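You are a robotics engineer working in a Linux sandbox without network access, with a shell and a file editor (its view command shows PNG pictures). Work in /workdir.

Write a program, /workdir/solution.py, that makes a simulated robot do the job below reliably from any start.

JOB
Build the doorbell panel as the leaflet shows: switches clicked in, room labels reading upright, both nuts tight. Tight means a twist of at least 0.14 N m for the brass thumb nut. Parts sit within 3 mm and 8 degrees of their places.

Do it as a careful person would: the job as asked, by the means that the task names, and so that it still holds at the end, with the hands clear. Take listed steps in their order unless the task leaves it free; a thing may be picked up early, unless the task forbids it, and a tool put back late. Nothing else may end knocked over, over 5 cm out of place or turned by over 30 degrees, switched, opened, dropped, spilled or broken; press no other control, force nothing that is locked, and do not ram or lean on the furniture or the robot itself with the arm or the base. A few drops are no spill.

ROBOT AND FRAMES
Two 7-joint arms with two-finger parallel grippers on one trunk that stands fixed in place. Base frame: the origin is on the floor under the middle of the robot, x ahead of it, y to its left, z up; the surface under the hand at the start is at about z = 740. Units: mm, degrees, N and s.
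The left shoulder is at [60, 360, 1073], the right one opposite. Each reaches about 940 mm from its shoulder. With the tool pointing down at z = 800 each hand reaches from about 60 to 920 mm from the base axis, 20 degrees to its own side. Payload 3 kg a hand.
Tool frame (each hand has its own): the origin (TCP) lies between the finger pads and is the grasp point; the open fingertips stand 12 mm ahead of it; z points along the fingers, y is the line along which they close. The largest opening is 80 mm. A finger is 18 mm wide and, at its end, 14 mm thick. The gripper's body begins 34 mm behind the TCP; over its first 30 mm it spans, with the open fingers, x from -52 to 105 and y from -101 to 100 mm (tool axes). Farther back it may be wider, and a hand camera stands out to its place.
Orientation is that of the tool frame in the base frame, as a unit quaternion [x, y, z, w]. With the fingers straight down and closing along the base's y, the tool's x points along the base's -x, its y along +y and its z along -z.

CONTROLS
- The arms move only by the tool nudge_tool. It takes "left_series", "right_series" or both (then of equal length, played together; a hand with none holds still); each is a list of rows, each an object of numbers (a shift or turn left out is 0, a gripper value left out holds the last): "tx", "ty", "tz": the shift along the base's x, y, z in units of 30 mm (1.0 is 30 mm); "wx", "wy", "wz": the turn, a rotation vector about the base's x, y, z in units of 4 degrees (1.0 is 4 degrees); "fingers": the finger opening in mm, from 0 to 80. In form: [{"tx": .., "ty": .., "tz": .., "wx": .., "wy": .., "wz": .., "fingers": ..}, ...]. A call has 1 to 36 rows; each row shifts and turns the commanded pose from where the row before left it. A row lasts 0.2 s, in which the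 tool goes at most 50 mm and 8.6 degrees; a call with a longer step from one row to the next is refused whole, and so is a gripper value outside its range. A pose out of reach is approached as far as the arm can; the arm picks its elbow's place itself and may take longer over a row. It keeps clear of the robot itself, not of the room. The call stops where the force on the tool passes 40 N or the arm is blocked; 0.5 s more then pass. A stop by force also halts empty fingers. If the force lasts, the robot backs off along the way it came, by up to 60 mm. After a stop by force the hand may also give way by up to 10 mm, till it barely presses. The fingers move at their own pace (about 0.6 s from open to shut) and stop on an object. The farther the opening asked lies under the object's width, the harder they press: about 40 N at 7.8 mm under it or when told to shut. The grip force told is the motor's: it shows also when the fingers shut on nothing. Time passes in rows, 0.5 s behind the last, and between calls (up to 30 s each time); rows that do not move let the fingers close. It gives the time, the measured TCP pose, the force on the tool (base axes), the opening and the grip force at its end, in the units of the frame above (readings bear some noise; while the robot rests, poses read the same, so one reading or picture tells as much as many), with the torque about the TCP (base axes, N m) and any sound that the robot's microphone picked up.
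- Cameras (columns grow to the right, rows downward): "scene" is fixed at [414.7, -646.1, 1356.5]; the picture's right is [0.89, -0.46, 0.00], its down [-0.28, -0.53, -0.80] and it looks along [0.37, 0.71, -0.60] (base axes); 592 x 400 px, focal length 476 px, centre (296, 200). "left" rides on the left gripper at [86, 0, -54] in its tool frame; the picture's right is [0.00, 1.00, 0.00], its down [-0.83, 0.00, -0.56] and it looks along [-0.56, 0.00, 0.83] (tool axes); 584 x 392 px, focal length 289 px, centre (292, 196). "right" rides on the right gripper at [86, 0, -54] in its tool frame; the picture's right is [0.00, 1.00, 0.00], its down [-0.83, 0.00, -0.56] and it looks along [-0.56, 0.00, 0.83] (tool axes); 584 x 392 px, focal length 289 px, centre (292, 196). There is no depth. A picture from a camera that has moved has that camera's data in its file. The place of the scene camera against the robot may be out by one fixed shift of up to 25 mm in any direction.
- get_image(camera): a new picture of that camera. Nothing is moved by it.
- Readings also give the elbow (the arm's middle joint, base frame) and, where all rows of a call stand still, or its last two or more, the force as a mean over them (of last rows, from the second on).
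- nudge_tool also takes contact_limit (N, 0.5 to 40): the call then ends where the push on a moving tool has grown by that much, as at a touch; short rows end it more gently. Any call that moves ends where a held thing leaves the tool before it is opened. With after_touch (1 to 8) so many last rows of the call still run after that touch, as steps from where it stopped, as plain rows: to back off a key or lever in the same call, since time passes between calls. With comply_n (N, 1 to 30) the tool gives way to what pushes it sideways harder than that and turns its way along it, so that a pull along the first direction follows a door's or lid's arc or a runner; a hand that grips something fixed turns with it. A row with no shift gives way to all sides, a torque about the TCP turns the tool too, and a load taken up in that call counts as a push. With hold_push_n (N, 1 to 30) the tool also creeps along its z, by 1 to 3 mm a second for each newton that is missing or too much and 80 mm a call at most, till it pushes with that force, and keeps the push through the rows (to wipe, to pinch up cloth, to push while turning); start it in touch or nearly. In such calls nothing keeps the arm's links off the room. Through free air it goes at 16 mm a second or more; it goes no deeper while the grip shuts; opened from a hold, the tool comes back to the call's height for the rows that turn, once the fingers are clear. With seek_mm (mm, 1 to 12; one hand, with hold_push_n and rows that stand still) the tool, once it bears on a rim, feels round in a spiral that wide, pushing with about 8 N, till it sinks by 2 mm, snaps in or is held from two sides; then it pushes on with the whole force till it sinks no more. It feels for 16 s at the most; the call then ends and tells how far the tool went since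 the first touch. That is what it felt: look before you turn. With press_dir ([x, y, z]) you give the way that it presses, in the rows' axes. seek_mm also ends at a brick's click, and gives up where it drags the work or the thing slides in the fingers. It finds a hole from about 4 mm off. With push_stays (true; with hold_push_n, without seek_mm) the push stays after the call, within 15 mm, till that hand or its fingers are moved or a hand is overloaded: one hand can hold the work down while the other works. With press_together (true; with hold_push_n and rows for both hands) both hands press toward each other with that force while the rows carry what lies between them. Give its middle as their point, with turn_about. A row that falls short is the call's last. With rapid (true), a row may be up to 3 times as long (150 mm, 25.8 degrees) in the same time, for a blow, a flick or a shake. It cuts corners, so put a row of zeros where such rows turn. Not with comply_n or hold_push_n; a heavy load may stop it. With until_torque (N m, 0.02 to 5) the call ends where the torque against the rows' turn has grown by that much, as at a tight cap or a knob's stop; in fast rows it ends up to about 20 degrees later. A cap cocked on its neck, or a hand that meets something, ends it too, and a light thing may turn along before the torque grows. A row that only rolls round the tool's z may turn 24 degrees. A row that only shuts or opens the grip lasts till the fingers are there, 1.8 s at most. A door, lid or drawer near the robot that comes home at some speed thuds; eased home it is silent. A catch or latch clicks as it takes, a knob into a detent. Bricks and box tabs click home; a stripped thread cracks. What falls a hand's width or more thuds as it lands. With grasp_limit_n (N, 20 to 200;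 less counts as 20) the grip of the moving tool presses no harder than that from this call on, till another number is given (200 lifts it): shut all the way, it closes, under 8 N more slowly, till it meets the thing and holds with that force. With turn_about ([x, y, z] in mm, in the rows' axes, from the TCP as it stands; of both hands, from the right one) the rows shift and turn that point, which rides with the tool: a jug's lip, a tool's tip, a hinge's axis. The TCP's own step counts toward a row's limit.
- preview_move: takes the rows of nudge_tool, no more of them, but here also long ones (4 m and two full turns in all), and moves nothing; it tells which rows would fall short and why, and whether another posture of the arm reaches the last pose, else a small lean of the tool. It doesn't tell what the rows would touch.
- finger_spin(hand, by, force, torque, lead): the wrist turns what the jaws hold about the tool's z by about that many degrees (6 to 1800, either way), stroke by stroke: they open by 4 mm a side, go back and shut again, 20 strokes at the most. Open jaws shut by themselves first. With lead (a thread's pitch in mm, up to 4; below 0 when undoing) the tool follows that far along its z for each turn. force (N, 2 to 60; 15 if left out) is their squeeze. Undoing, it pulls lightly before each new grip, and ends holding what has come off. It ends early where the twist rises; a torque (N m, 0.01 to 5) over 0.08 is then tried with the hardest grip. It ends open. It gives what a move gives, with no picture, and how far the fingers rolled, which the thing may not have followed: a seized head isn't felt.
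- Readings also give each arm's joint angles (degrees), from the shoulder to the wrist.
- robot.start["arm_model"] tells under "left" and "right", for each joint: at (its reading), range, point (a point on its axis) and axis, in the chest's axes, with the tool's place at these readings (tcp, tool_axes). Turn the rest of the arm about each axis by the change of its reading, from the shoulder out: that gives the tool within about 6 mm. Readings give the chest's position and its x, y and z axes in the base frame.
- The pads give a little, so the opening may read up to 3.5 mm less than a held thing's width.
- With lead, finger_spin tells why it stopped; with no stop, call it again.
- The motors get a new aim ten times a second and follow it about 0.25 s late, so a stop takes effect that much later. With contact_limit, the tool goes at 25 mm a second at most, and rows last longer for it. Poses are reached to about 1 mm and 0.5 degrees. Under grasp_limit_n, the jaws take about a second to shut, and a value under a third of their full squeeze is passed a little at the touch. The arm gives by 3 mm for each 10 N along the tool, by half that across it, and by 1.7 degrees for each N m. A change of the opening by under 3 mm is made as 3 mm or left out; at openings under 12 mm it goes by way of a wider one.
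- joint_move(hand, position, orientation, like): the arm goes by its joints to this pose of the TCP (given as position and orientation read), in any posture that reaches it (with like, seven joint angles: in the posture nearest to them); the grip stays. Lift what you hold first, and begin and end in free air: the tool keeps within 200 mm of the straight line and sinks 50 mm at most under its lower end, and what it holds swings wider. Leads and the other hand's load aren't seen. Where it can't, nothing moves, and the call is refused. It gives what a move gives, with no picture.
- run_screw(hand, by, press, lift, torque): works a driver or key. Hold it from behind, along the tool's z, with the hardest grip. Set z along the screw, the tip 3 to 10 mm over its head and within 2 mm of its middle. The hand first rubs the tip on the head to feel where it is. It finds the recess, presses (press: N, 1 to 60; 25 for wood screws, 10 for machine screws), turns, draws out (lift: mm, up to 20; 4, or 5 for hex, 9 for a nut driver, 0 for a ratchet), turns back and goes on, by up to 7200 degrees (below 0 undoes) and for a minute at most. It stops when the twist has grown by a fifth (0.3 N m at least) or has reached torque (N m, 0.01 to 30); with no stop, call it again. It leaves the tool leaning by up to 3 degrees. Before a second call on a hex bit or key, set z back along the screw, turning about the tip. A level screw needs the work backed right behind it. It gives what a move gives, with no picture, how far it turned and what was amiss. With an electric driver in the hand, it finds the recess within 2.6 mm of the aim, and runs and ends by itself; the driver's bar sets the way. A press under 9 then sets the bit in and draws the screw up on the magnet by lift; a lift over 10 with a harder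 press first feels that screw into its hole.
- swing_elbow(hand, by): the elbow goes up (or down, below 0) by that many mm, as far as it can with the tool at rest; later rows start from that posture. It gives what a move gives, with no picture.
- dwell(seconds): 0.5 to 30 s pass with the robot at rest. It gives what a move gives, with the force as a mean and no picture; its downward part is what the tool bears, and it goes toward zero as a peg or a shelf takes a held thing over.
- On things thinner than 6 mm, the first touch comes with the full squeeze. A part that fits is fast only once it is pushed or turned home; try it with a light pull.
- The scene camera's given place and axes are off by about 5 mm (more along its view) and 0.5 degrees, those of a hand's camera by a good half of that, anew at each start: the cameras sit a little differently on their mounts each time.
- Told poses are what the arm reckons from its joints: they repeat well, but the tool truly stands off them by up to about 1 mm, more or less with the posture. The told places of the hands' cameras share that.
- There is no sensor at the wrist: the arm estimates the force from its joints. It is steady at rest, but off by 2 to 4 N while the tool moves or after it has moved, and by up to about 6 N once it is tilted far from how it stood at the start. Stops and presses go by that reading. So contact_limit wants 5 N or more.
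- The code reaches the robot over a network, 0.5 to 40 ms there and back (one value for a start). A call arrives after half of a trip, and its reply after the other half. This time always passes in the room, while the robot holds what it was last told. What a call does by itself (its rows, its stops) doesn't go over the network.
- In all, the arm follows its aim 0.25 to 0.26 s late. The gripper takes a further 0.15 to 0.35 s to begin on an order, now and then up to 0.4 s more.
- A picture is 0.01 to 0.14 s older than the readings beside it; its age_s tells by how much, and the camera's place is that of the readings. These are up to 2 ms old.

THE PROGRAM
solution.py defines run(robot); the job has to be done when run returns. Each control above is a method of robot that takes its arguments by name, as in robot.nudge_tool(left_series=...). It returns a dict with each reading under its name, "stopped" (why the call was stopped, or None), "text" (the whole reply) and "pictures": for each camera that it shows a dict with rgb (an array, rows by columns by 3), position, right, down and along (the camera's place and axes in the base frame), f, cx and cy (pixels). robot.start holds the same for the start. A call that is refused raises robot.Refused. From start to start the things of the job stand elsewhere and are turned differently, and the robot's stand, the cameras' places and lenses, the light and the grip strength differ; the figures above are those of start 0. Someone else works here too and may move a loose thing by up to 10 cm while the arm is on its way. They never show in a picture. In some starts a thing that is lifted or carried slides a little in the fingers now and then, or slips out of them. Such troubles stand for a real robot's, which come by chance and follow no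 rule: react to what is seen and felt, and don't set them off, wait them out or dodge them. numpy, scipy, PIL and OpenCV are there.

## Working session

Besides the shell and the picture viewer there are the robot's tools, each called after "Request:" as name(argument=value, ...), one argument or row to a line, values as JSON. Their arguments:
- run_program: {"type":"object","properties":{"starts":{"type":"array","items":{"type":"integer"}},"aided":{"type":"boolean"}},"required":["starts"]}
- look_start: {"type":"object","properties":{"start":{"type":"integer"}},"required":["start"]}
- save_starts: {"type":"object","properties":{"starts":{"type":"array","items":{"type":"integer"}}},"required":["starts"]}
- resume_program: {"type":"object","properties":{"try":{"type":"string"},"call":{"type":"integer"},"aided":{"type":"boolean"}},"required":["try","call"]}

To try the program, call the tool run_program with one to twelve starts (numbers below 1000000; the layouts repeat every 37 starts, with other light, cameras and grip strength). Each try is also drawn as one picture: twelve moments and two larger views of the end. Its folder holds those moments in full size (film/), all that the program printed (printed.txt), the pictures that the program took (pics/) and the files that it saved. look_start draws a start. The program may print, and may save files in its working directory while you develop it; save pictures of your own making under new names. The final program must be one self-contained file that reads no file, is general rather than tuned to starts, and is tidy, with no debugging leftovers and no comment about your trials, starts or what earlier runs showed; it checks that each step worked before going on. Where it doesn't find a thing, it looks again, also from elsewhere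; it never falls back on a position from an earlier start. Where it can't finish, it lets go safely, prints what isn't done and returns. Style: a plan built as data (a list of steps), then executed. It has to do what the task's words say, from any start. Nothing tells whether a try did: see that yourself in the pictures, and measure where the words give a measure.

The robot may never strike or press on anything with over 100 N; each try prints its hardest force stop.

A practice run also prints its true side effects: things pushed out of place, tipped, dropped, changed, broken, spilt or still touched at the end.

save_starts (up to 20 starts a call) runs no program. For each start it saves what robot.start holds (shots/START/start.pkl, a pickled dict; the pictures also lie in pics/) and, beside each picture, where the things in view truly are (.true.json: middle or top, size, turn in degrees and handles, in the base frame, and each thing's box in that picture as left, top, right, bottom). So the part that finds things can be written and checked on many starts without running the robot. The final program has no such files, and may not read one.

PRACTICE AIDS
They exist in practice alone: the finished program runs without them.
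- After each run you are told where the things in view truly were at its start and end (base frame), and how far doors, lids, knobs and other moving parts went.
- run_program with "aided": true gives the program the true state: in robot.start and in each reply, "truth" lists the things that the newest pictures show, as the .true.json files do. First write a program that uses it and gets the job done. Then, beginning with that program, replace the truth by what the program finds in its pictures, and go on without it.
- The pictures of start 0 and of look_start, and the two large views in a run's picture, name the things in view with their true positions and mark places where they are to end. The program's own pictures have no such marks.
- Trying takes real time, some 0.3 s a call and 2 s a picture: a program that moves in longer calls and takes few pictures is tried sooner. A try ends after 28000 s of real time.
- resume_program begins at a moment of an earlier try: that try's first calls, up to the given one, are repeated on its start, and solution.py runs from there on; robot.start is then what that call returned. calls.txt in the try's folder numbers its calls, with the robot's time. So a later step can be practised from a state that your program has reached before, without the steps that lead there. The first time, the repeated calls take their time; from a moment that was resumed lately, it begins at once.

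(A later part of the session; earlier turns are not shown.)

Request:
run_program(
  starts=[376,380,381,382,384,386,388,389,391,393,395,35],
  aided=true,
)

```text
start 376: the program ran to its end; ended at 689 s after 326 calls; force stops 0; side effects: none; picture: runs/029_start376/film.png
truly, at the start (base frame, mm): bell back plate middle [804.0, -40.0, 768.0], turned -86.0 degrees; bell button middle [778.0, 251.0, 753.0], turned -115.0 degrees; red room label middle [722.0, -209.0, 756.0], turned -76.0 degrees; bell button middle [745.0, 170.0, 753.0], turned 90.0 degrees; yellow room label middle [654.0, -226.0, 756.0], turned -76.0 degrees; bell button middle [745.0, 112.0, 753.0], turned 90.0 degrees; blue room label middle [790.0, -191.0, 756.0], turned -76.0 degrees; bell cover middle [743.0, -292.0, 756.0], turned -76.0 degrees; bell switch middle [746.0, 348.0, 750.0], turned 176.0 degrees; bell switch middle [670.0, 170.0, 754.0], turned -90.0 degrees; bell switch middle [670.0, 112.0, 754.0], turned -90.0 degrees; brass thumb nut middle [820.0, 210.0, 752.0], turned 90.0 degrees; brass thumb nut middle [820.0, 130.0, 752.0], turned 90.0 degrees; teal cover tray middle [734.0, -257.0, 746.0], turned -76.0 degrees; teal switch tray middle [745.0, 170.0, 746.0], turned -90.0 degrees
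truly, at the end (base frame, mm): bell back plate middle [805.0, -40.0, 768.0], turned -86.0 degrees; bell button middle [735.0, -45.0, 785.0], turned -21.0 degrees; red room label middle [878.0, -34.0, 773.0], turned -86.0 degrees; bell button middle [793.0, -41.0, 785.0], turned 94.0 degrees; yellow room label middle [820.0, -39.0, 773.0], turned -86.0 degrees; bell button middle [851.0, -37.0, 785.0], turned 49.0 degrees; blue room label middle [762.0, -43.0, 773.0], turned -86.0 degrees; bell cover middle [805.0, -40.0, 773.0], turned -86.0 degrees; brass thumb nut middle [706.0, -47.0, 793.0], turned 75.0 degrees; brass thumb nut middle [905.0, -33.0, 793.0], turned 76.0 degrees; teal cover tray middle [734.0, -257.0, 746.0], turned -76.0 degrees; teal switch tray middle [745.0, 170.0, 746.0], turned -90.0 degrees
The doorbell panel is built.

start 380: the program ran to its end; ended at 707 s after 335 calls; force stops 0; side effects: none; picture: runs/029_start380/film.png
truly, at the start (base frame, mm): bell back plate middle [781.0, -56.0, 768.0], turned -88.0 degrees; bell button middle [685.0, 229.0, 753.0], turned 119.0 degrees; red room label middle [707.0, -239.0, 756.0], turned -75.0 degrees; bell button middle [745.0, 170.0, 753.0], turned 90.0 degrees; yellow room label middle [639.0, -257.0, 756.0], turned -75.0 degrees; bell button middle [745.0, 112.0, 753.0], turned 90.0 degrees; blue room label middle [774.0, -220.0, 756.0], turned -75.0 degrees; bell cover middle [730.0, -321.0, 756.0], turned -75.0 degrees; bell switch middle [755.0, 338.0, 750.0], turned 26.0 degrees; bell switch middle [670.0, 170.0, 754.0], turned -90.0 degrees; bell switch middle [670.0, 112.0, 754.0], turned -90.0 degrees; brass thumb nut middle [820.0, 210.0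, 752.0], turned 90.0 degrees; brass thumb nut middle [820.0, 130.0, 752.0], turned 90.0 degrees; teal cover tray middle [720.0, -287.0, 746.0], turned -75.0 degrees; teal switch tray middle [745.0, 170.0, 746.0], turned -90.0 degrees
truly, at the end (base frame, mm): bell back plate middle [782.0, -57.0, 768.0], turned -88.0 degrees; bell button middle [712.0, -60.0, 785.0], turned 61.0 degrees; red room label middle [855.0, -54.0, 773.0], turned -88.0 degrees; bell button middle [770.0, -57.0, 785.0], turned 92.0 degrees; yellow room label middle [797.0, -57.0, 773.0], turned -88.0 degrees; bell button middle [828.0, -55.0, 785.0], turned 47.0 degrees; blue room label middle [739.0, -59.0, 773.0], turned -88.0 degrees; bell cover middle [782.0, -57.0, 773.0], turned -88.0 degrees; brass thumb nut middle [682.0, -61.0, 793.0], turned 76.0 degrees; brass thumb nut middle [882.0, -53.0, 793.0], turned 86.0 degrees; teal cover tray middle [720.0, -287.0, 746.0], turned -75.0 degrees; teal switch tray middle [745.0, 170.0, 746.0], turned -90.0 degrees
The doorbell panel is built.

start 381: the program ran to its end; ended at 745 s after 351 calls; force stops 0; side effects: none; picture: runs/029_start381/film.png
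truly, at the start (base frame, mm): bell back plate middle [813.0, -38.0, 768.0], turned -92.0 degrees; bell button middle [801.0, 299.0, 749.0], turned 89.0 degrees; red room label middle [739.0, -210.0, 756.0], turned -83.0 degrees; bell button middle [745.0, 170.0, 753.0], turned 90.0 degrees; yellow room label middle [669.0, -218.0, 756.0], turned -83.0 degrees; bell button middle [745.0, 112.0, 753.0], turned 90.0 degrees; blue room label middle [808.0, -201.0, 756.0], turned -83.0 degrees; bell cover middle [749.0, -295.0, 756.0], turned -83.0 degrees; bell switch middle [733.0, 334.0, 750.0], turned -89.0 degrees; bell switch middle [670.0, 170.0, 754.0], turned -90.0 degrees; bell switch middle [670.0, 112.0, 754.0], turned -90.0 degrees; brass thumb nut middle [820.0, 210.0, 752.0], turned 90.0 degrees; brass thumb nut middle [820.0, 130.0, 752.0], turned 90.0 degrees; teal switch tray middle [745.0, 170.0, 746.0], turned -90.0 degrees; teal cover tray middle [745.0, -259.0, 746.0], turned -83.0 degrees
truly, at the end (base frame, mm): bell back plate middle [815.0, -39.0, 768.0], turned -92.0 degrees; bell button middle [745.0, -36.0, 785.0], turned 90.0 degrees; red room label middle [887.0, -41.0, 773.0], turned -92.0 degrees; bell button middle [802.0, -38.0, 785.0], turned 88.0 degrees; yellow room label middle [830.0, -39.0, 773.0], turned -92.0 degrees; bell button middle [860.0, -41.0, 785.0], turned 43.0 degrees; blue room label middle [771.0, -37.0, 773.0], turned -92.0 degrees; bell cover middle [816.0, -39.0, 773.0], turned -92.0 degrees; brass thumb nut middle [715.0, -36.0, 793.0], turned 68.0 degrees; brass thumb nut middle [915.0, -42.0, 793.0], turned 68.0 degrees; teal cover tray middle [745.0, -259.0, 746.0], turned -83.0 degrees; teal switch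 tray middle [745.0, 170.0, 746.0], turned -90.0 degrees
The doorbell panel is built.

start 382: the program ran to its end; ended at 736 s after 342 calls; force stops 0; side effects: none; picture: runs/029_start382/film.png
truly, at the start (base frame, mm): bell back plate middle [715.0, 8.0, 768.0], turned 73.0 degrees; bell button middle [650.0, 381.0, 749.0], turned 141.0 degrees; red room label middle [747.0, -195.0, 756.0], turned -81.0 degrees; bell button middle [745.0, 220.0, 753.0], turned 90.0 degrees; yellow room label middle [678.0, -207.0, 756.0], turned -81.0 degrees; bell button middle [745.0, 162.0, 753.0], turned 90.0 degrees; blue room label middle [816.0, -184.0, 756.0], turned -81.0 degrees; bell cover middle [761.0, -280.0, 756.0], turned -81.0 degrees; bell switch middle [753.0, 371.0, 750.0], turned -72.0 degrees; bell switch middle [670.0, 220.0, 754.0], turned -90.0 degrees; bell switch middle [670.0, 162.0, 754.0], turned -90.0 degrees; brass thumb nut middle [820.0, 260.0, 752.0], turned 90.0 degrees; brass thumb nut middle [820.0, 180.0, 752.0], turned 90.0 degrees; teal cover tray middle [755.0, -245.0, 746.0], turned -81.0 degrees; teal switch tray middle [745.0, 220.0, 746.0], turned -90.0 degrees
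truly, at the end (base frame, mm): bell back plate middle [714.0, 7.0, 768.0], turned 73.0 degrees; bell button middle [782.0, -14.0, 785.0], turned 124.0 degrees; red room label middle [645.0, 28.0, 773.0], turned 73.0 degrees; bell button middle [726.0, 3.0, 785.0], turned 58.0 degrees; yellow room label middle [701.0, 11.0, 773.0], turned 73.0 degrees; bell button middle [671.0, 20.0, 785.0], turned 73.0 degrees; blue room label middle [756.0, -6.0, 773.0], turned 73.0 degrees; bell cover middle [714.0, 6.0, 773.0], turned 73.0 degrees; brass thumb nut middle [810.0, -22.0, 793.0], turned 57.0 degrees; brass thumb nut middle [619.0, 36.0, 793.0], turned 53.0 degrees; teal cover tray middle [755.0, -245.0, 746.0], turned -81.0 degrees; teal switch tray middle [745.0, 220.0, 746.0], turned -90.0 degrees
The doorbell panel is built.

start 384: the program ran to its end; ended at 682 s after 321 calls; force stops 0; side effects: none; picture: runs/029_start384/film.png
truly, at the start (base frame, mm): bell back plate middle [794.0, -40.0, 768.0], turned -96.0 degrees; bell button middle [766.0, 298.0, 749.0], turned 58.0 degrees; red room label middle [720.0, -190.0, 756.0], turned -91.0 degrees; bell button middle [745.0, 170.0, 753.0], turned 90.0 degrees; yellow room label middle [650.0, -189.0, 756.0], turned -91.0 degrees; bell button middle [745.0, 112.0, 753.0], turned 90.0 degrees; blue room label middle [790.0, -191.0, 756.0], turned -91.0 degrees; bell cover middle [718.0, -276.0, 756.0], turned -91.0 degrees; bell switch middle [732.0, 246.0, 754.0], turned -102.0 degrees; bell switch middle [670.0, 170.0, 754.0], turned -90.0 degrees; bell switch middle [670.0, 112.0, 754.0], turned -90.0 degrees; brass thumb nut middle [820.0, 210.0, 752.0], turned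 90.0 degrees; brass thumb nut middle [820.0, 130.0, 752.0], turned 90.0 degrees; teal cover tray middle [719.0, -240.0, 746.0], turned -91.0 degrees; teal switch tray middle [745.0, 170.0, 746.0], turned -90.0 degrees
truly, at the end (base frame, mm): bell back plate middle [793.0, -40.0, 768.0], turned -95.0 degrees; bell button middle [723.0, -33.0, 785.0], turned -23.0 degrees; red room label middle [865.0, -46.0, 773.0], turned -95.0 degrees; bell button middle [781.0, -39.0, 785.0], turned 93.0 degrees; yellow room label middle [808.0, -41.0, 773.0], turned -95.0 degrees; bell button middle [838.0, -44.0, 785.0], turned 40.0 degrees; blue room label middle [750.0, -36.0, 773.0], turned -95.0 degrees; bell cover middle [793.0, -39.0, 773.0], turned -96.0 degrees; brass thumb nut middle [694.0, -30.0, 793.0], turned 62.0 degrees; brass thumb nut middle [893.0, -49.0, 793.0], turned 62.0 degrees; teal cover tray middle [719.0, -240.0, 746.0], turned -91.0 degrees; teal switch tray middle [745.0, 170.0, 746.0], turned -90.0 degrees
The doorbell panel is built.

start 386: the program ran to its end; ended at 712 s after 353 calls; force stops 0; side effects: none; picture: runs/029_start386/film.png
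truly, at the start (base frame, mm): bell back plate middle [795.0, -30.0, 768.0], turned -96.0 degrees; bell button middle [718.0, 288.0, 749.0], turned -145.0 degrees; red room label middle [749.0, -229.0, 756.0], turned -85.0 degrees; bell button middle [745.0, 170.0, 753.0], turned 90.0 degrees; yellow room label middle [679.0, -235.0, 756.0], turned -85.0 degrees; bell button middle [745.0, 112.0, 753.0], turned 90.0 degrees; blue room label middle [819.0, -223.0, 756.0], turned -85.0 degrees; bell cover middle [756.0, -315.0, 756.0], turned -85.0 degrees; bell switch middle [834.0, 286.0, 750.0], turned -79.0 degrees; bell switch middle [670.0, 170.0, 754.0], turned -90.0 degrees; bell switch middle [670.0, 112.0, 754.0], turned -90.0 degrees; brass thumb nut middle [820.0, 210.0, 752.0], turned 90.0 degrees; brass thumb nut middle [820.0, 130.0, 752.0], turned 90.0 degrees; teal cover tray middle [753.0, -279.0, 746.0], turned -85.0 degrees; teal switch tray middle [745.0, 170.0, 746.0], turned -90.0 degrees
truly, at the end (base frame, mm): bell back plate middle [796.0, -29.0, 768.0], turned -96.0 degrees; bell button middle [726.0, -21.0, 785.0], turned -61.0 degrees; red room label middle [868.0, -36.0, 773.0], turned -96.0 degrees; bell button middle [784.0, -27.0, 785.0], turned 84.0 degrees; yellow room label middle [810.0, -30.0, 773.0], turned -96.0 degrees; bell button middle [841.0, -33.0, 785.0], turned 39.0 degrees; blue room label middle [753.0, -24.0, 773.0], turned -96.0 degrees; bell cover middle [797.0, -29.0, 773.0], turned -96.0 degrees; brass thumb nut middle [696.0, -18.0, 793.0], turned 72.0 degrees; brass thumb nut middle [895.0, -39.0, 793.0], turned 73.0 degrees; teal cover tray middle [753.0, -279.0, 746.0], turned -85.0 degrees; teal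 switch tray middle [745.0, 170.0, 746.0], turned -90.0 degrees
The doorbell panel is built.

start 388: the program ran to its end; ended at 816 s after 376 calls; force stops 0; side effects: none; picture: runs/029_start388/film.png
truly, at the start (base frame, mm): bell back plate middle [776.0, -53.0, 768.0], turned -82.0 degrees; bell button middle [637.0, 332.0, 749.0], turned 21.0 degrees; red room label middle [749.0, -247.0, 756.0], turned -97.0 degrees; bell button middle [745.0, 170.0, 753.0], turned 90.0 degrees; yellow room label middle [680.0, -239.0, 756.0], turned -97.0 degrees; bell button middle [745.0, 112.0, 753.0], turned 90.0 degrees; blue room label middle [819.0, -256.0, 756.0], turned -97.0 degrees; bell cover middle [739.0, -333.0, 756.0], turned -97.0 degrees; bell switch middle [801.0, 305.0, 750.0], turned 8.0 degrees; bell switch middle [670.0, 170.0, 754.0], turned -90.0 degrees; bell switch middle [670.0, 112.0, 754.0], turned -90.0 degrees; brass thumb nut middle [820.0, 210.0, 752.0], turned 90.0 degrees; brass thumb nut middle [820.0, 130.0, 752.0], turned 90.0 degrees; teal cover tray middle [743.0, -297.0, 746.0], turned -97.0 degrees; teal switch tray middle [745.0, 170.0, 746.0], turned -90.0 degrees
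truly, at the end (base frame, mm): bell back plate middle [776.0, -52.0, 768.0], turned -82.0 degrees; bell button middle [707.0, -63.0, 785.0], turned 29.0 degrees; red room label middle [848.0, -42.0, 773.0], turned -82.0 degrees; bell button middle [764.0, -54.0, 785.0], turned 101.0 degrees; yellow room label middle [791.0, -50.0, 773.0], turned -82.0 degrees; bell button middle [821.0, -46.0, 785.0], turned 54.0 degrees; blue room label middle [733.0, -59.0, 773.0], turned -82.0 degrees; bell cover middle [776.0, -52.0, 773.0], turned -82.0 degrees; brass thumb nut middle [677.0, -67.0, 793.0], turned 89.0 degrees; brass thumb nut middle [875.0, -38.0, 793.0], turned 80.0 degrees; teal cover tray middle [743.0, -297.0, 746.0], turned -97.0 degrees; teal switch tray middle [745.0, 170.0, 746.0], turned -90.0 degrees
set nut 2 on its stud: the nut is not seen in its place
set nut 2 on its stud: the nut sits askew in the fingers
The doorbell panel is built.

start 389: the program ran to its end; ended at 670 s after 319 calls; force stops 0; side effects: none; picture: runs/029_start389/film.png
truly, at the start (base frame, mm): bell back plate middle [773.0, 36.0, 768.0], turned -85.0 degrees; bell button middle [845.0, 366.0, 749.0], turned 88.0 degrees; red room label middle [728.0, -145.0, 756.0], turned -85.0 degrees; bell button middle [745.0, 220.0, 753.0], turned 90.0 degrees; yellow room label middle [658.0, -151.0, 756.0], turned -85.0 degrees; bell button middle [745.0, 162.0, 753.0], turned 90.0 degrees; blue room label middle [798.0, -139.0, 756.0], turned -85.0 degrees; bell cover middle [735.0, -231.0, 756.0], turned -85.0 degrees; bell switch middle [765.0, 279.0, 754.0], turned 124.0 degrees; bell switch middle [670.0, 220.0, 754.0], turned -90.0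 degrees; bell switch middle [670.0, 162.0, 754.0], turned -90.0 degrees; brass thumb nut middle [820.0, 260.0, 752.0], turned 90.0 degrees; brass thumb nut middle [820.0, 180.0, 752.0], turned 90.0 degrees; teal cover tray middle [732.0, -195.0, 746.0], turned -85.0 degrees; teal switch tray middle [745.0, 220.0, 746.0], turned -90.0 degrees
truly, at the end (base frame, mm): bell back plate middle [773.0, 38.0, 768.0], turned -84.0 degrees; bell button middle [703.0, 30.0, 785.0], turned 94.0 degrees; red room label middle [845.0, 45.0, 773.0], turned -84.0 degrees; bell button middle [760.0, 36.0, 785.0], turned 96.0 degrees; yellow room label middle [787.0, 39.0, 773.0], turned -84.0 degrees; bell button middle [818.0, 42.0, 785.0], turned 51.0 degrees; blue room label middle [730.0, 33.0, 773.0], turned -84.0 degrees; bell cover middle [773.0, 38.0, 773.0], turned -84.0 degrees; brass thumb nut middle [673.0, 27.0, 793.0], turned 79.0 degrees; brass thumb nut middle [872.0, 48.0, 793.0], turned 81.0 degrees; teal switch tray middle [745.0, 220.0, 746.0], turned -90.0 degrees; teal cover tray middle [732.0, -195.0, 746.0], turned -85.0 degrees
The doorbell panel is built.

start 391: the program ran to its end; ended at 769 s after 358 calls; force stops 0; side effects: none; picture: runs/029_start391/film.png
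truly, at the start (base frame, mm): bell back plate middle [757.0, -45.0, 768.0], turned 78.0 degrees; bell button middle [760.0, 311.0, 749.0], turned -149.0 degrees; red room label middle [749.0, -224.0, 756.0], turned -97.0 degrees; bell button middle [745.0, 170.0, 753.0], turned 90.0 degrees; yellow room label middle [680.0, -216.0, 756.0], turned -97.0 degrees; bell button middle [745.0, 112.0, 753.0], turned 90.0 degrees; blue room label middle [819.0, -233.0, 756.0], turned -97.0 degrees; bell cover middle [739.0, -310.0, 756.0], turned -97.0 degrees; bell switch middle [713.0, 321.0, 750.0], turned -63.0 degrees; bell switch middle [670.0, 170.0, 754.0], turned -90.0 degrees; bell switch middle [670.0, 112.0, 754.0], turned -90.0 degrees; brass thumb nut middle [820.0, 210.0, 752.0], turned 90.0 degrees; brass thumb nut middle [820.0, 130.0, 752.0], turned 90.0 degrees; teal switch tray middle [745.0, 170.0, 746.0], turned -90.0 degrees; teal cover tray middle [744.0, -274.0, 746.0], turned -97.0 degrees
truly, at the end (base frame, mm): bell back plate middle [759.0, -46.0, 768.0], turned 77.0 degrees; bell button middle [828.0, -62.0, 785.0], turned -161.0 degrees; red room label middle [688.0, -30.0, 773.0], turned 77.0 degrees; bell button middle [771.0, -49.0, 785.0], turned 78.0 degrees; yellow room label middle [745.0, -43.0, 773.0], turned 77.0 degrees; bell button middle [715.0, -36.0, 785.0], turned 32.0 degrees; blue room label middle [801.0, -55.0, 773.0], turned 77.0 degrees; bell cover middle [758.0, -46.0, 773.0], turned 77.0 degrees; brass thumb nut middle [857.0, -68.0, 793.0], turned 164.0 degrees; brass thumb nut middle [662.0, -24.0, 793.0], turned 59.0 degrees; teal cover tray middle [744.0, -274.0, 746.0], turned -97.0 degrees; teal switch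 tray middle [745.0, 170.0, 746.0], turned -90.0 degrees
set nut 2 on its stud: the nut slipped out of the fingers
The doorbell panel is built.

start 393: the program ran to its end; ended at 698 s after 318 calls; force stops 0; side effects: none; picture: runs/029_start393/film.png
truly, at the start (base frame, mm): bell back plate middle [731.0, 37.0, 768.0], turned 96.0 degrees; bell button middle [676.0, 404.0, 749.0], turned -134.0 degrees; red room label middle [703.0, -139.0, 756.0], turned -81.0 degrees; bell button middle [745.0, 270.0, 753.0], turned 90.0 degrees; yellow room label middle [634.0, -150.0, 756.0], turned -81.0 degrees; bell button middle [745.0, 212.0, 753.0], turned 90.0 degrees; blue room label middle [772.0, -129.0, 756.0], turned -81.0 degrees; bell cover middle [716.0, -224.0, 756.0], turned -81.0 degrees; bell switch middle [767.0, 441.0, 750.0], turned 148.0 degrees; bell switch middle [670.0, 270.0, 754.0], turned -90.0 degrees; bell switch middle [670.0, 212.0, 754.0], turned -90.0 degrees; brass thumb nut middle [820.0, 310.0, 752.0], turned 90.0 degrees; brass thumb nut middle [820.0, 230.0, 752.0], turned 90.0 degrees; teal cover tray middle [711.0, -189.0, 746.0], turned -81.0 degrees; teal switch tray middle [745.0, 270.0, 746.0], turned -90.0 degrees
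truly, at the end (base frame, mm): bell back plate middle [731.0, 36.0, 768.0], turned 96.0 degrees; bell button middle [801.0, 44.0, 785.0], turned 172.0 degrees; red room label middle [659.0, 28.0, 773.0], turned 96.0 degrees; bell button middle [744.0, 38.0, 785.0], turned 96.0 degrees; yellow room label middle [717.0, 35.0, 773.0], turned 97.0 degrees; bell button middle [686.0, 31.0, 785.0], turned 52.0 degrees; blue room label middle [775.0, 41.0, 773.0], turned 96.0 degrees; bell cover middle [731.0, 36.0, 773.0], turned 96.0 degrees; brass thumb nut middle [831.0, 47.0, 793.0], turned 82.0 degrees; brass thumb nut middle [632.0, 25.0, 793.0], turned 79.0 degrees; teal switch tray middle [745.0, 270.0, 746.0], turned -90.0 degrees; teal cover tray middle [711.0, -189.0, 746.0], turned -81.0 degrees
The doorbell panel is built.

start 395: the program ran to its end; ended at 704 s after 331 calls; force stops 0; side effects: none; picture: runs/029_start395/film.png
truly, at the start (base frame, mm): bell back plate middle [791.0, 51.0, 768.0], turned -80.0 degrees; bell button middle [667.0, 335.0, 753.0], turned 121.0 degrees; red room label middle [736.0, -119.0, 756.0], turned -92.0 degrees; bell button middle [759.0, 271.0, 753.0], turned 92.0 degrees; yellow room label middle [666.0, -116.0, 756.0], turned -92.0 degrees; bell button middle [760.0, 213.0, 753.0], turned 92.0 degrees; blue room label middle [806.0, -122.0, 756.0], turned -92.0 degrees; bell cover middle [732.0, -205.0, 756.0], turned -92.0 degrees; bell switch middle [778.0, 416.0, 750.0], turned -162.0 degrees; bell switch middle [684.0, 268.0, 754.0], turned -88.0 degrees; bell switch middle [685.0, 210.0, 754.0], turned -88.0 degrees; brass thumb nut middle [833.0, 313.0, 752.0], turned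 92.0 degrees; brass thumb nut middle [835.0, 233.0, 752.0], turned 92.0 degrees; teal cover tray middle [734.0, -169.0, 746.0], turned -92.0 degrees; teal switch tray middle [759.0, 271.0, 746.0], turned -88.0 degrees
truly, at the end (base frame, mm): bell back plate middle [793.0, 51.0, 768.0], turned -80.0 degrees; bell button middle [724.0, 38.0, 785.0], turned -142.0 degrees; red room label middle [864.0, 64.0, 773.0], turned -80.0 degrees; bell button middle [781.0, 48.0, 785.0], turned 102.0 degrees; yellow room label middle [807.0, 53.0, 773.0], turned -80.0 degrees; bell button middle [838.0, 59.0, 785.0], turned 131.0 degrees; blue room label middle [750.0, 43.0, 773.0], turned -80.0 degrees; bell cover middle [793.0, 51.0, 773.0], turned -80.0 degrees; brass thumb nut middle [694.0, 33.0, 793.0], turned 71.0 degrees; brass thumb nut middle [891.0, 68.0, 793.0], turned 83.0 degrees; teal switch tray middle [759.0, 271.0, 746.0], turned -88.0 degrees; teal cover tray middle [734.0, -169.0, 746.0], turned -92.0 degrees
The doorbell panel is built.

start 35: the program ran to its end; ended at 728 s after 298 calls; force stops 0; side effects: none; picture: runs/029_start35/film.png
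truly, at the start (base frame, mm): bell back plate middle [752.0, -12.0, 768.0], turned 89.0 degrees; bell button middle [649.0, 338.0, 749.0], turned 48.0 degrees; red room label middle [731.0, -170.0, 756.0], turned -95.0 degrees; bell button middle [745.0, 220.0, 753.0], turned 90.0 degrees; yellow room label middle [661.0, -164.0, 756.0], turned -95.0 degrees; bell button middle [745.0, 162.0, 753.0], turned 90.0 degrees; blue room label middle [801.0, -177.0, 756.0], turned -95.0 degrees; bell cover middle [724.0, -256.0, 756.0], turned -95.0 degrees; bell switch middle [794.0, 350.0, 750.0], turned -32.0 degrees; bell switch middle [670.0, 220.0, 754.0], turned -90.0 degrees; bell switch middle [670.0, 162.0, 754.0], turned -90.0 degrees; brass thumb nut middle [820.0, 260.0, 752.0], turned 90.0 degrees; brass thumb nut middle [820.0, 180.0, 752.0], turned 90.0 degrees; teal cover tray middle [727.0, -220.0, 746.0], turned -95.0 degrees; teal switch tray middle [745.0, 220.0, 746.0], turned -90.0 degrees
truly, at the end (base frame, mm): bell back plate middle [658.0, -14.0, 768.0], turned 86.0 degrees; bell button middle [728.0, -18.0, 785.0], turned 129.0 degrees; red room label middle [586.0, -9.0, 773.0], turned 86.0 degrees; bell button middle [670.0, -14.0, 785.0], turned 82.0 degrees; yellow room label middle [643.0, -13.0, 773.0], turned 86.0 degrees; bell button middle [612.0, -11.0, 785.0], turned 96.0 degrees; blue room label middle [701.0, -16.0, 773.0], turned 86.0 degrees; bell cover middle [656.0, -99.0, 760.0], turned -94.0 degrees; bell switch middle [728.0, -18.0, 771.0], turned -94.0 degrees; bell switch middle [670.0, -15.0, 771.0], turned -94.0 degrees; bell switch middle [612.0, -11.0, 771.0], turned -94.0 degrees; brass thumb nut middle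 [820.0, 260.0, 752.0], turned 90.0 degrees; brass thumb nut middle [820.0, 180.0, 752.0], turned 90.0 degrees; teal cover tray middle [727.0, -220.0, 746.0], turned -95.0 degrees; teal switch tray middle [745.0, 220.0, 746.0], turned -90.0 degrees
put the cover on: the cover slipped out of the fingers
put the cover on: no cover was found
put the cover on: no cover was found
put the cover on: no cover was found
put the cover on: no cover was found
Not done: put the cover on; set nut 1 on its stud; tighten nut 1; set nut 2 on its stud; tighten nut 2; slide the panel back to where the plate lay
```

```bash
cd /workdir && ls && wc -l src/* && python3 sm.py '029_*' | tail -80; python3 ov.py '029_*'
```

```text
acc.py
build.py
bundle.py
col.py
core.py
dev.py
devwrap.py
ds.py
ds6.py
ed.py
exp1.py
exp10.py
exp2.py
exp3.py
exp4.py
exp5.py
exp6.py
exp7.py
exp8.py
exp9.py
f2.py
f3.py
f4.py
fit0.py
fitplate.py
g1.pkl
g2.pkl
g3.pkl
inhand.pkl
lib0.py
lk.py
loose.pkl
lying.py
mont.py
o1
o2
ov.py
pics
r1.pkl
r2.pkl
runs
shots
sm.py
solution.py
src
st2.py
start0
stats.py
t1.py
t10.py
t11.py
t12.py
t13.py
t14.py
t15.py
t16.py
t17.py
t18.py
t19.py
t2.py
t20.py
t21.py
t22.py
t23.py
t24.py
t25.py
t26.py
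t27.py
t28.py
t3.py
t4.py
t5.py
t6.py
t7.py
t8.py
t9.py
trace.txt
v
vw.py
  256 src/a_geometry.py
  158 src/b_fitting.py
  240 src/c_seeing.py
  177 src/d_arm.py
  162 src/e_bench.py
  155 src/f_grips.py
  481 src/g_skills.py
   60 src/h_plan.py
 1689 total
== runs/029_start35    #298 t728.3 nudge r
 | swi i rub6 p12 in0.89(0.1,2.6) in0.99(0.2,2.6) p12 p20!  | swi i p12 p20 p30!  | swi i p12 p20!  | red in0.70(-0.1,1.4) p7  | yel in0.87(0.3,4.9) in0.83(0.2,4.9) p7 rub7  | blu i  | but i  | but i  | but in0.90(-0.2,3.0) in0.84(-0.2,2.9) p7  | cov SLIP <<PRINT put the cover on: the cover slipped out of the fingers>>  | cov <<PRINT put the cover on: no cover was found>>  | cov <<PRINT put the cover on: no cover was found>>  | cov <<PRINT put the cover on: no cover was found>>  | cov <<PRINT put the cover on: no cover was found>> <<PRINT Not done: put the cover on; set nut 1 on its stud; tighten nut 1; set nut 2 on its stud; tighten nut 2; >>
== runs/029_start376    #326 t688.9 nudge r
 | swi i p12 p20 p30!  | swi i rub6 p12 p20!  | swi i p12 p20 p30!  | red i p7 rub7  | yel i p7  | blu i  | but i  | but i  | but i  | cov i  | nut i  | tig STOP#240 1 STOP#245 1 STOP#250 1  | nut in0.69(0.1,-0.2)  | tig STOP#297 1 STOP#302 1 STOP#307 1 <<PRINT The doorbell panel is built.>>
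== runs/029_start380    #335 t707.5 nudge r
 | swi i p12 p20 p30!  | swi i p12 p20!  | swi i p12 p20!  | red i p7 rub7  | yel i p7  | blu i  | but i  | but i  | but i  | cov i  | nut relay in0.67(0.3,-1.0)  | tig STOP#248 1 STOP#253 1 STOP#258 1  | nut i  | tig STOP#306 1 STOP#311 1 STOP#316 1 <<PRINT The doorbell panel is built.>>
== runs/029_start381    #351 t744.5 nudge r
 | swi i p12 p20 p30!  | swi i p12 p20 p30!  | swi i p12 p20 p30!  | red i  | yel i p7  | blu i p7  | but i  | but i  | but gone relay in0.69(0.0,0.1) p7 rub7  | cov i  | nut in0.62(0.1,-0.3)  | tig STOP#265 1 STOP#270 1 STOP#275 1  | nut in0.67(0.0,-0.1)  | tig STOP#322 1 STOP#327 1 STOP#332 1 <<PRINT The doorbell panel is built.>>
== runs/029_start382    #342 t735.8 nudge l
 | swi i p12 p20 p30!  | swi i p12 p20!  | swi i rub6 p12 p20!  | red i p7 rub7  | yel i p7 rub7  | blu i p7  | but i  | but i  | but i  | cov i  | nut i p7 rub7  | tig STOP#256 1 STOP#261 1 STOP#266 1  | nut i p7  | tig STOP#314 1 STOP#319 1 STOP#324 1 <<PRINT The doorbell panel is built.>>
== runs/029_start384    #321 t682.1 nudge r
 | swi i p12 p20 p30!  | swi i p12 p20 p30!  | swi i p12 p20!  | red i  | yel i p7  | blu i  | but i  | but i  | but i  | cov i  | nut i  | tig STOP#235 1 STOP#240 1 STOP#245 1  | nut in0.67(0.2,-0.5) s0.74  | tig STOP#292 1 STOP#297 1 STOP#302 1 <<PRINT The doorbell panel is built.>>
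== runs/029_start386    #353 t712.0 nudge r
 | swi i rub6 p12 p20!  | swi i p12 p20!  | swi relay i p12 p20!  | red i p7 rub7  | yel i p7  | blu i p7 rub7  | but i  | but i  | but i  | cov in0.90(-0.0,3.8) in0.91(0.1,3.9)  | nut i  | tig STOP#254 1 STOP#259 1 STOP#264 1  | nut in0.69(0.0,-0.2)  | tig STOP#309 1 STOP#314 1 0 STOP#324 1 STOP#329 1 STOP#334 1 <<PRINT The doorbell panel is built.>>
== runs/029_start388    #376 t815.6 nudge r
 | swi i p12 p20!  | swi i p12 p20!  | swi i p12 p20 p30!  | red i  | yel i p7 rub7  | blu i p7  | but i  | but i p7  | but i p7 s0.72  | cov i p7 rub7  | nut relay i  | tig STOP#252 1 STOP#257 1 STOP#262 1  | nut in0.61(-0.1,-0.9) s0.6 <<PRINT set nut 2 on its stud: the nut is not seen in its place>>  | nut in0.39(0.0,-1.4) <<PRINT set nut 2 on its stud: the nut sits askew in the fingers>> relay  | nut i  | tig STOP#348 1 STOP#353 1 STOP#358 1 <<PRINT The doorbell panel is built.>>
== runs/029_start389    #319 t670.3 nudge l
 | swi i rub6 p12 p20!  | swi i p12 p20!  | swi i p12 p20!  | red i p7  | yel i  | blu i  | but i  | but i  | but in0.64(0.0,0.1)  | cov i  | nut in0.61(-0.0,-0.1) s0.69  | tig STOP#232 1 STOP#237 1 STOP#242 1  | nut in0.67(0.1,-0.2) p7 rub7 s0.61  | tig STOP#291 1 STOP#296 1 STOP#301 1 s0.66 <<PRINT The doorbell panel is built.>>
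== runs/029_start391    #358 t768.7 nudge r
 | swi i rub6 p12 p20 p30!  | swi i p12 p20 p30!  | swi in0.90(0.4,2.5) in0.91(0.2,2.6) p12 p20!  | red i p7  | yel i p7  | blu i  | but i  | but i  | but i  | cov in0.85(-0.0,5.9) in0.84(-0.0,5.9)  | nut in0.59(0.2,-0.5)  | tig STOP#244 1 STOP#249 1 STOP#254 1  | nut SLIP <<PRINT set nut 2 on its stud: the nut slipped out of the fingers>>  | nut relay i s0.73  | tig STOP#329 1 STOP#334 1 STOP#339 1 <<PRINT The doorbell panel is built.>>
== runs/029_start393    #318 t698.4 nudge l
 | swi i p12 p20!  | swi i p12 p20!  | swi i p12 p20 p30!  | red i  | yel i  | blu in0.69(-0.1,-0.3)  | but i  | but i  | but i  | cov i  | nut in0.61(0.1,-1.3) p7 rub7 s0.74  | tig STOP#233 1 STOP#238 1 STOP#243 1  | nut in0.54(-0.1,-0.3) s0.69  | tig STOP#290 1 STOP#295 1 STOP#300 1 s0.66 <<PRINT The doorbell panel is built.>>
== runs/029_start395    #331 t704.5 nudge l
 | swi i p12 p20 p30!  | swi i p12 p20!  | swi i p12 p20 p30!  | red i p7  | yel i  | blu i  | but i  | but i p7 rub7  | but in0.96(0.1,4.1) in0.91(0.3,3.9) p7  | cov i  | nut i  | tig STOP#243 1 STOP#248 1 STOP#253 1 s0.74  | nut in0.67(0.1,-0.4)  | tig STOP#303 1 STOP#308 1 STOP#313 1 <<PRINT The doorbell panel is built.>>
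runs/029_start35 grip [47.4, 47.4] 
runs/029_start376 grip [38.7, 38.7] 
    left z51.0->45.0 over 19 twists [1.0, 1.0, 1.0]
    left z51.0->45.0 over 20 twists [1.0, 1.0, 1.0]
runs/029_start380 grip [40.4, 40.9] 
    right z51.0->45.0 over 15 twists [1.0, 1.0, 1.0]
    left z51.0->45.0 over 15 twists [1.0, 1.0, 1.0]
runs/029_start381 grip [43.4, 43.6] 
    left z52.0->46.0 over 20 twists [1.0, 1.0, 1.0]
    left z51.0->45.0 over 21 twists [1.0, 1.0, 1.0]
runs/029_start382 grip [41.7, 41.6] 
    left z51.0->45.0 over 19 twists [1.0, 1.0, 1.0]
    left z51.0->45.0 over 18 twists [1.0, 1.0, 1.0]
runs/029_start384 grip [43.6, 43.7] 
    left z52.0->46.0 over 22 twists [1.0, 1.0, 1.0]
    left z51.0->45.0 over 22 twists [1.0, 1.0, 1.0]
runs/029_start386 grip [27.6, 27.5] 
    left z51.0->45.0 over 10 twists [1.0, 1.0, 1.0]
    left z51.0->45.0 over 13 twists [1.0, 1.0, 0.0, 1.0, 1.0, 1.0]
runs/029_start388 grip [42.7, 42.8] 
    right z51.0->45.0 over 19 twists [1.0, 1.0, 1.0]
    right z51.0->45.0 over 21 twists [1.0, 1.0, 1.0]
runs/029_start389 grip [42.5, 42.7] 
    left z51.0->45.0 over 16 twists [1.0, 1.0, 1.0]
    left z51.0->45.0 over 15 twists [1.0, 1.0, 1.0]
runs/029_start391 grip [44.9, 44.5] 
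    left z51.0->45.0 over 19 twists [1.0, 1.0, 1.0]
    left z51.0->45.0 over 21 twists [1.0, 1.0, 1.0]
runs/029_start393 grip [42.7, 42.9] 
    left z51.0->45.0 over 15 twists [1.0, 1.0, 1.0]
    left z52.0->46.0 over 15 twists [1.0, 1.0, 1.0]
runs/029_start395 grip [48.7, 48.7] 
    left z52.0->46.0 over 18 twists [1.0, 1.0, 1.0]
    left z51.0->45.0 over 20 twists [1.0, 1.0, 1.0]
```

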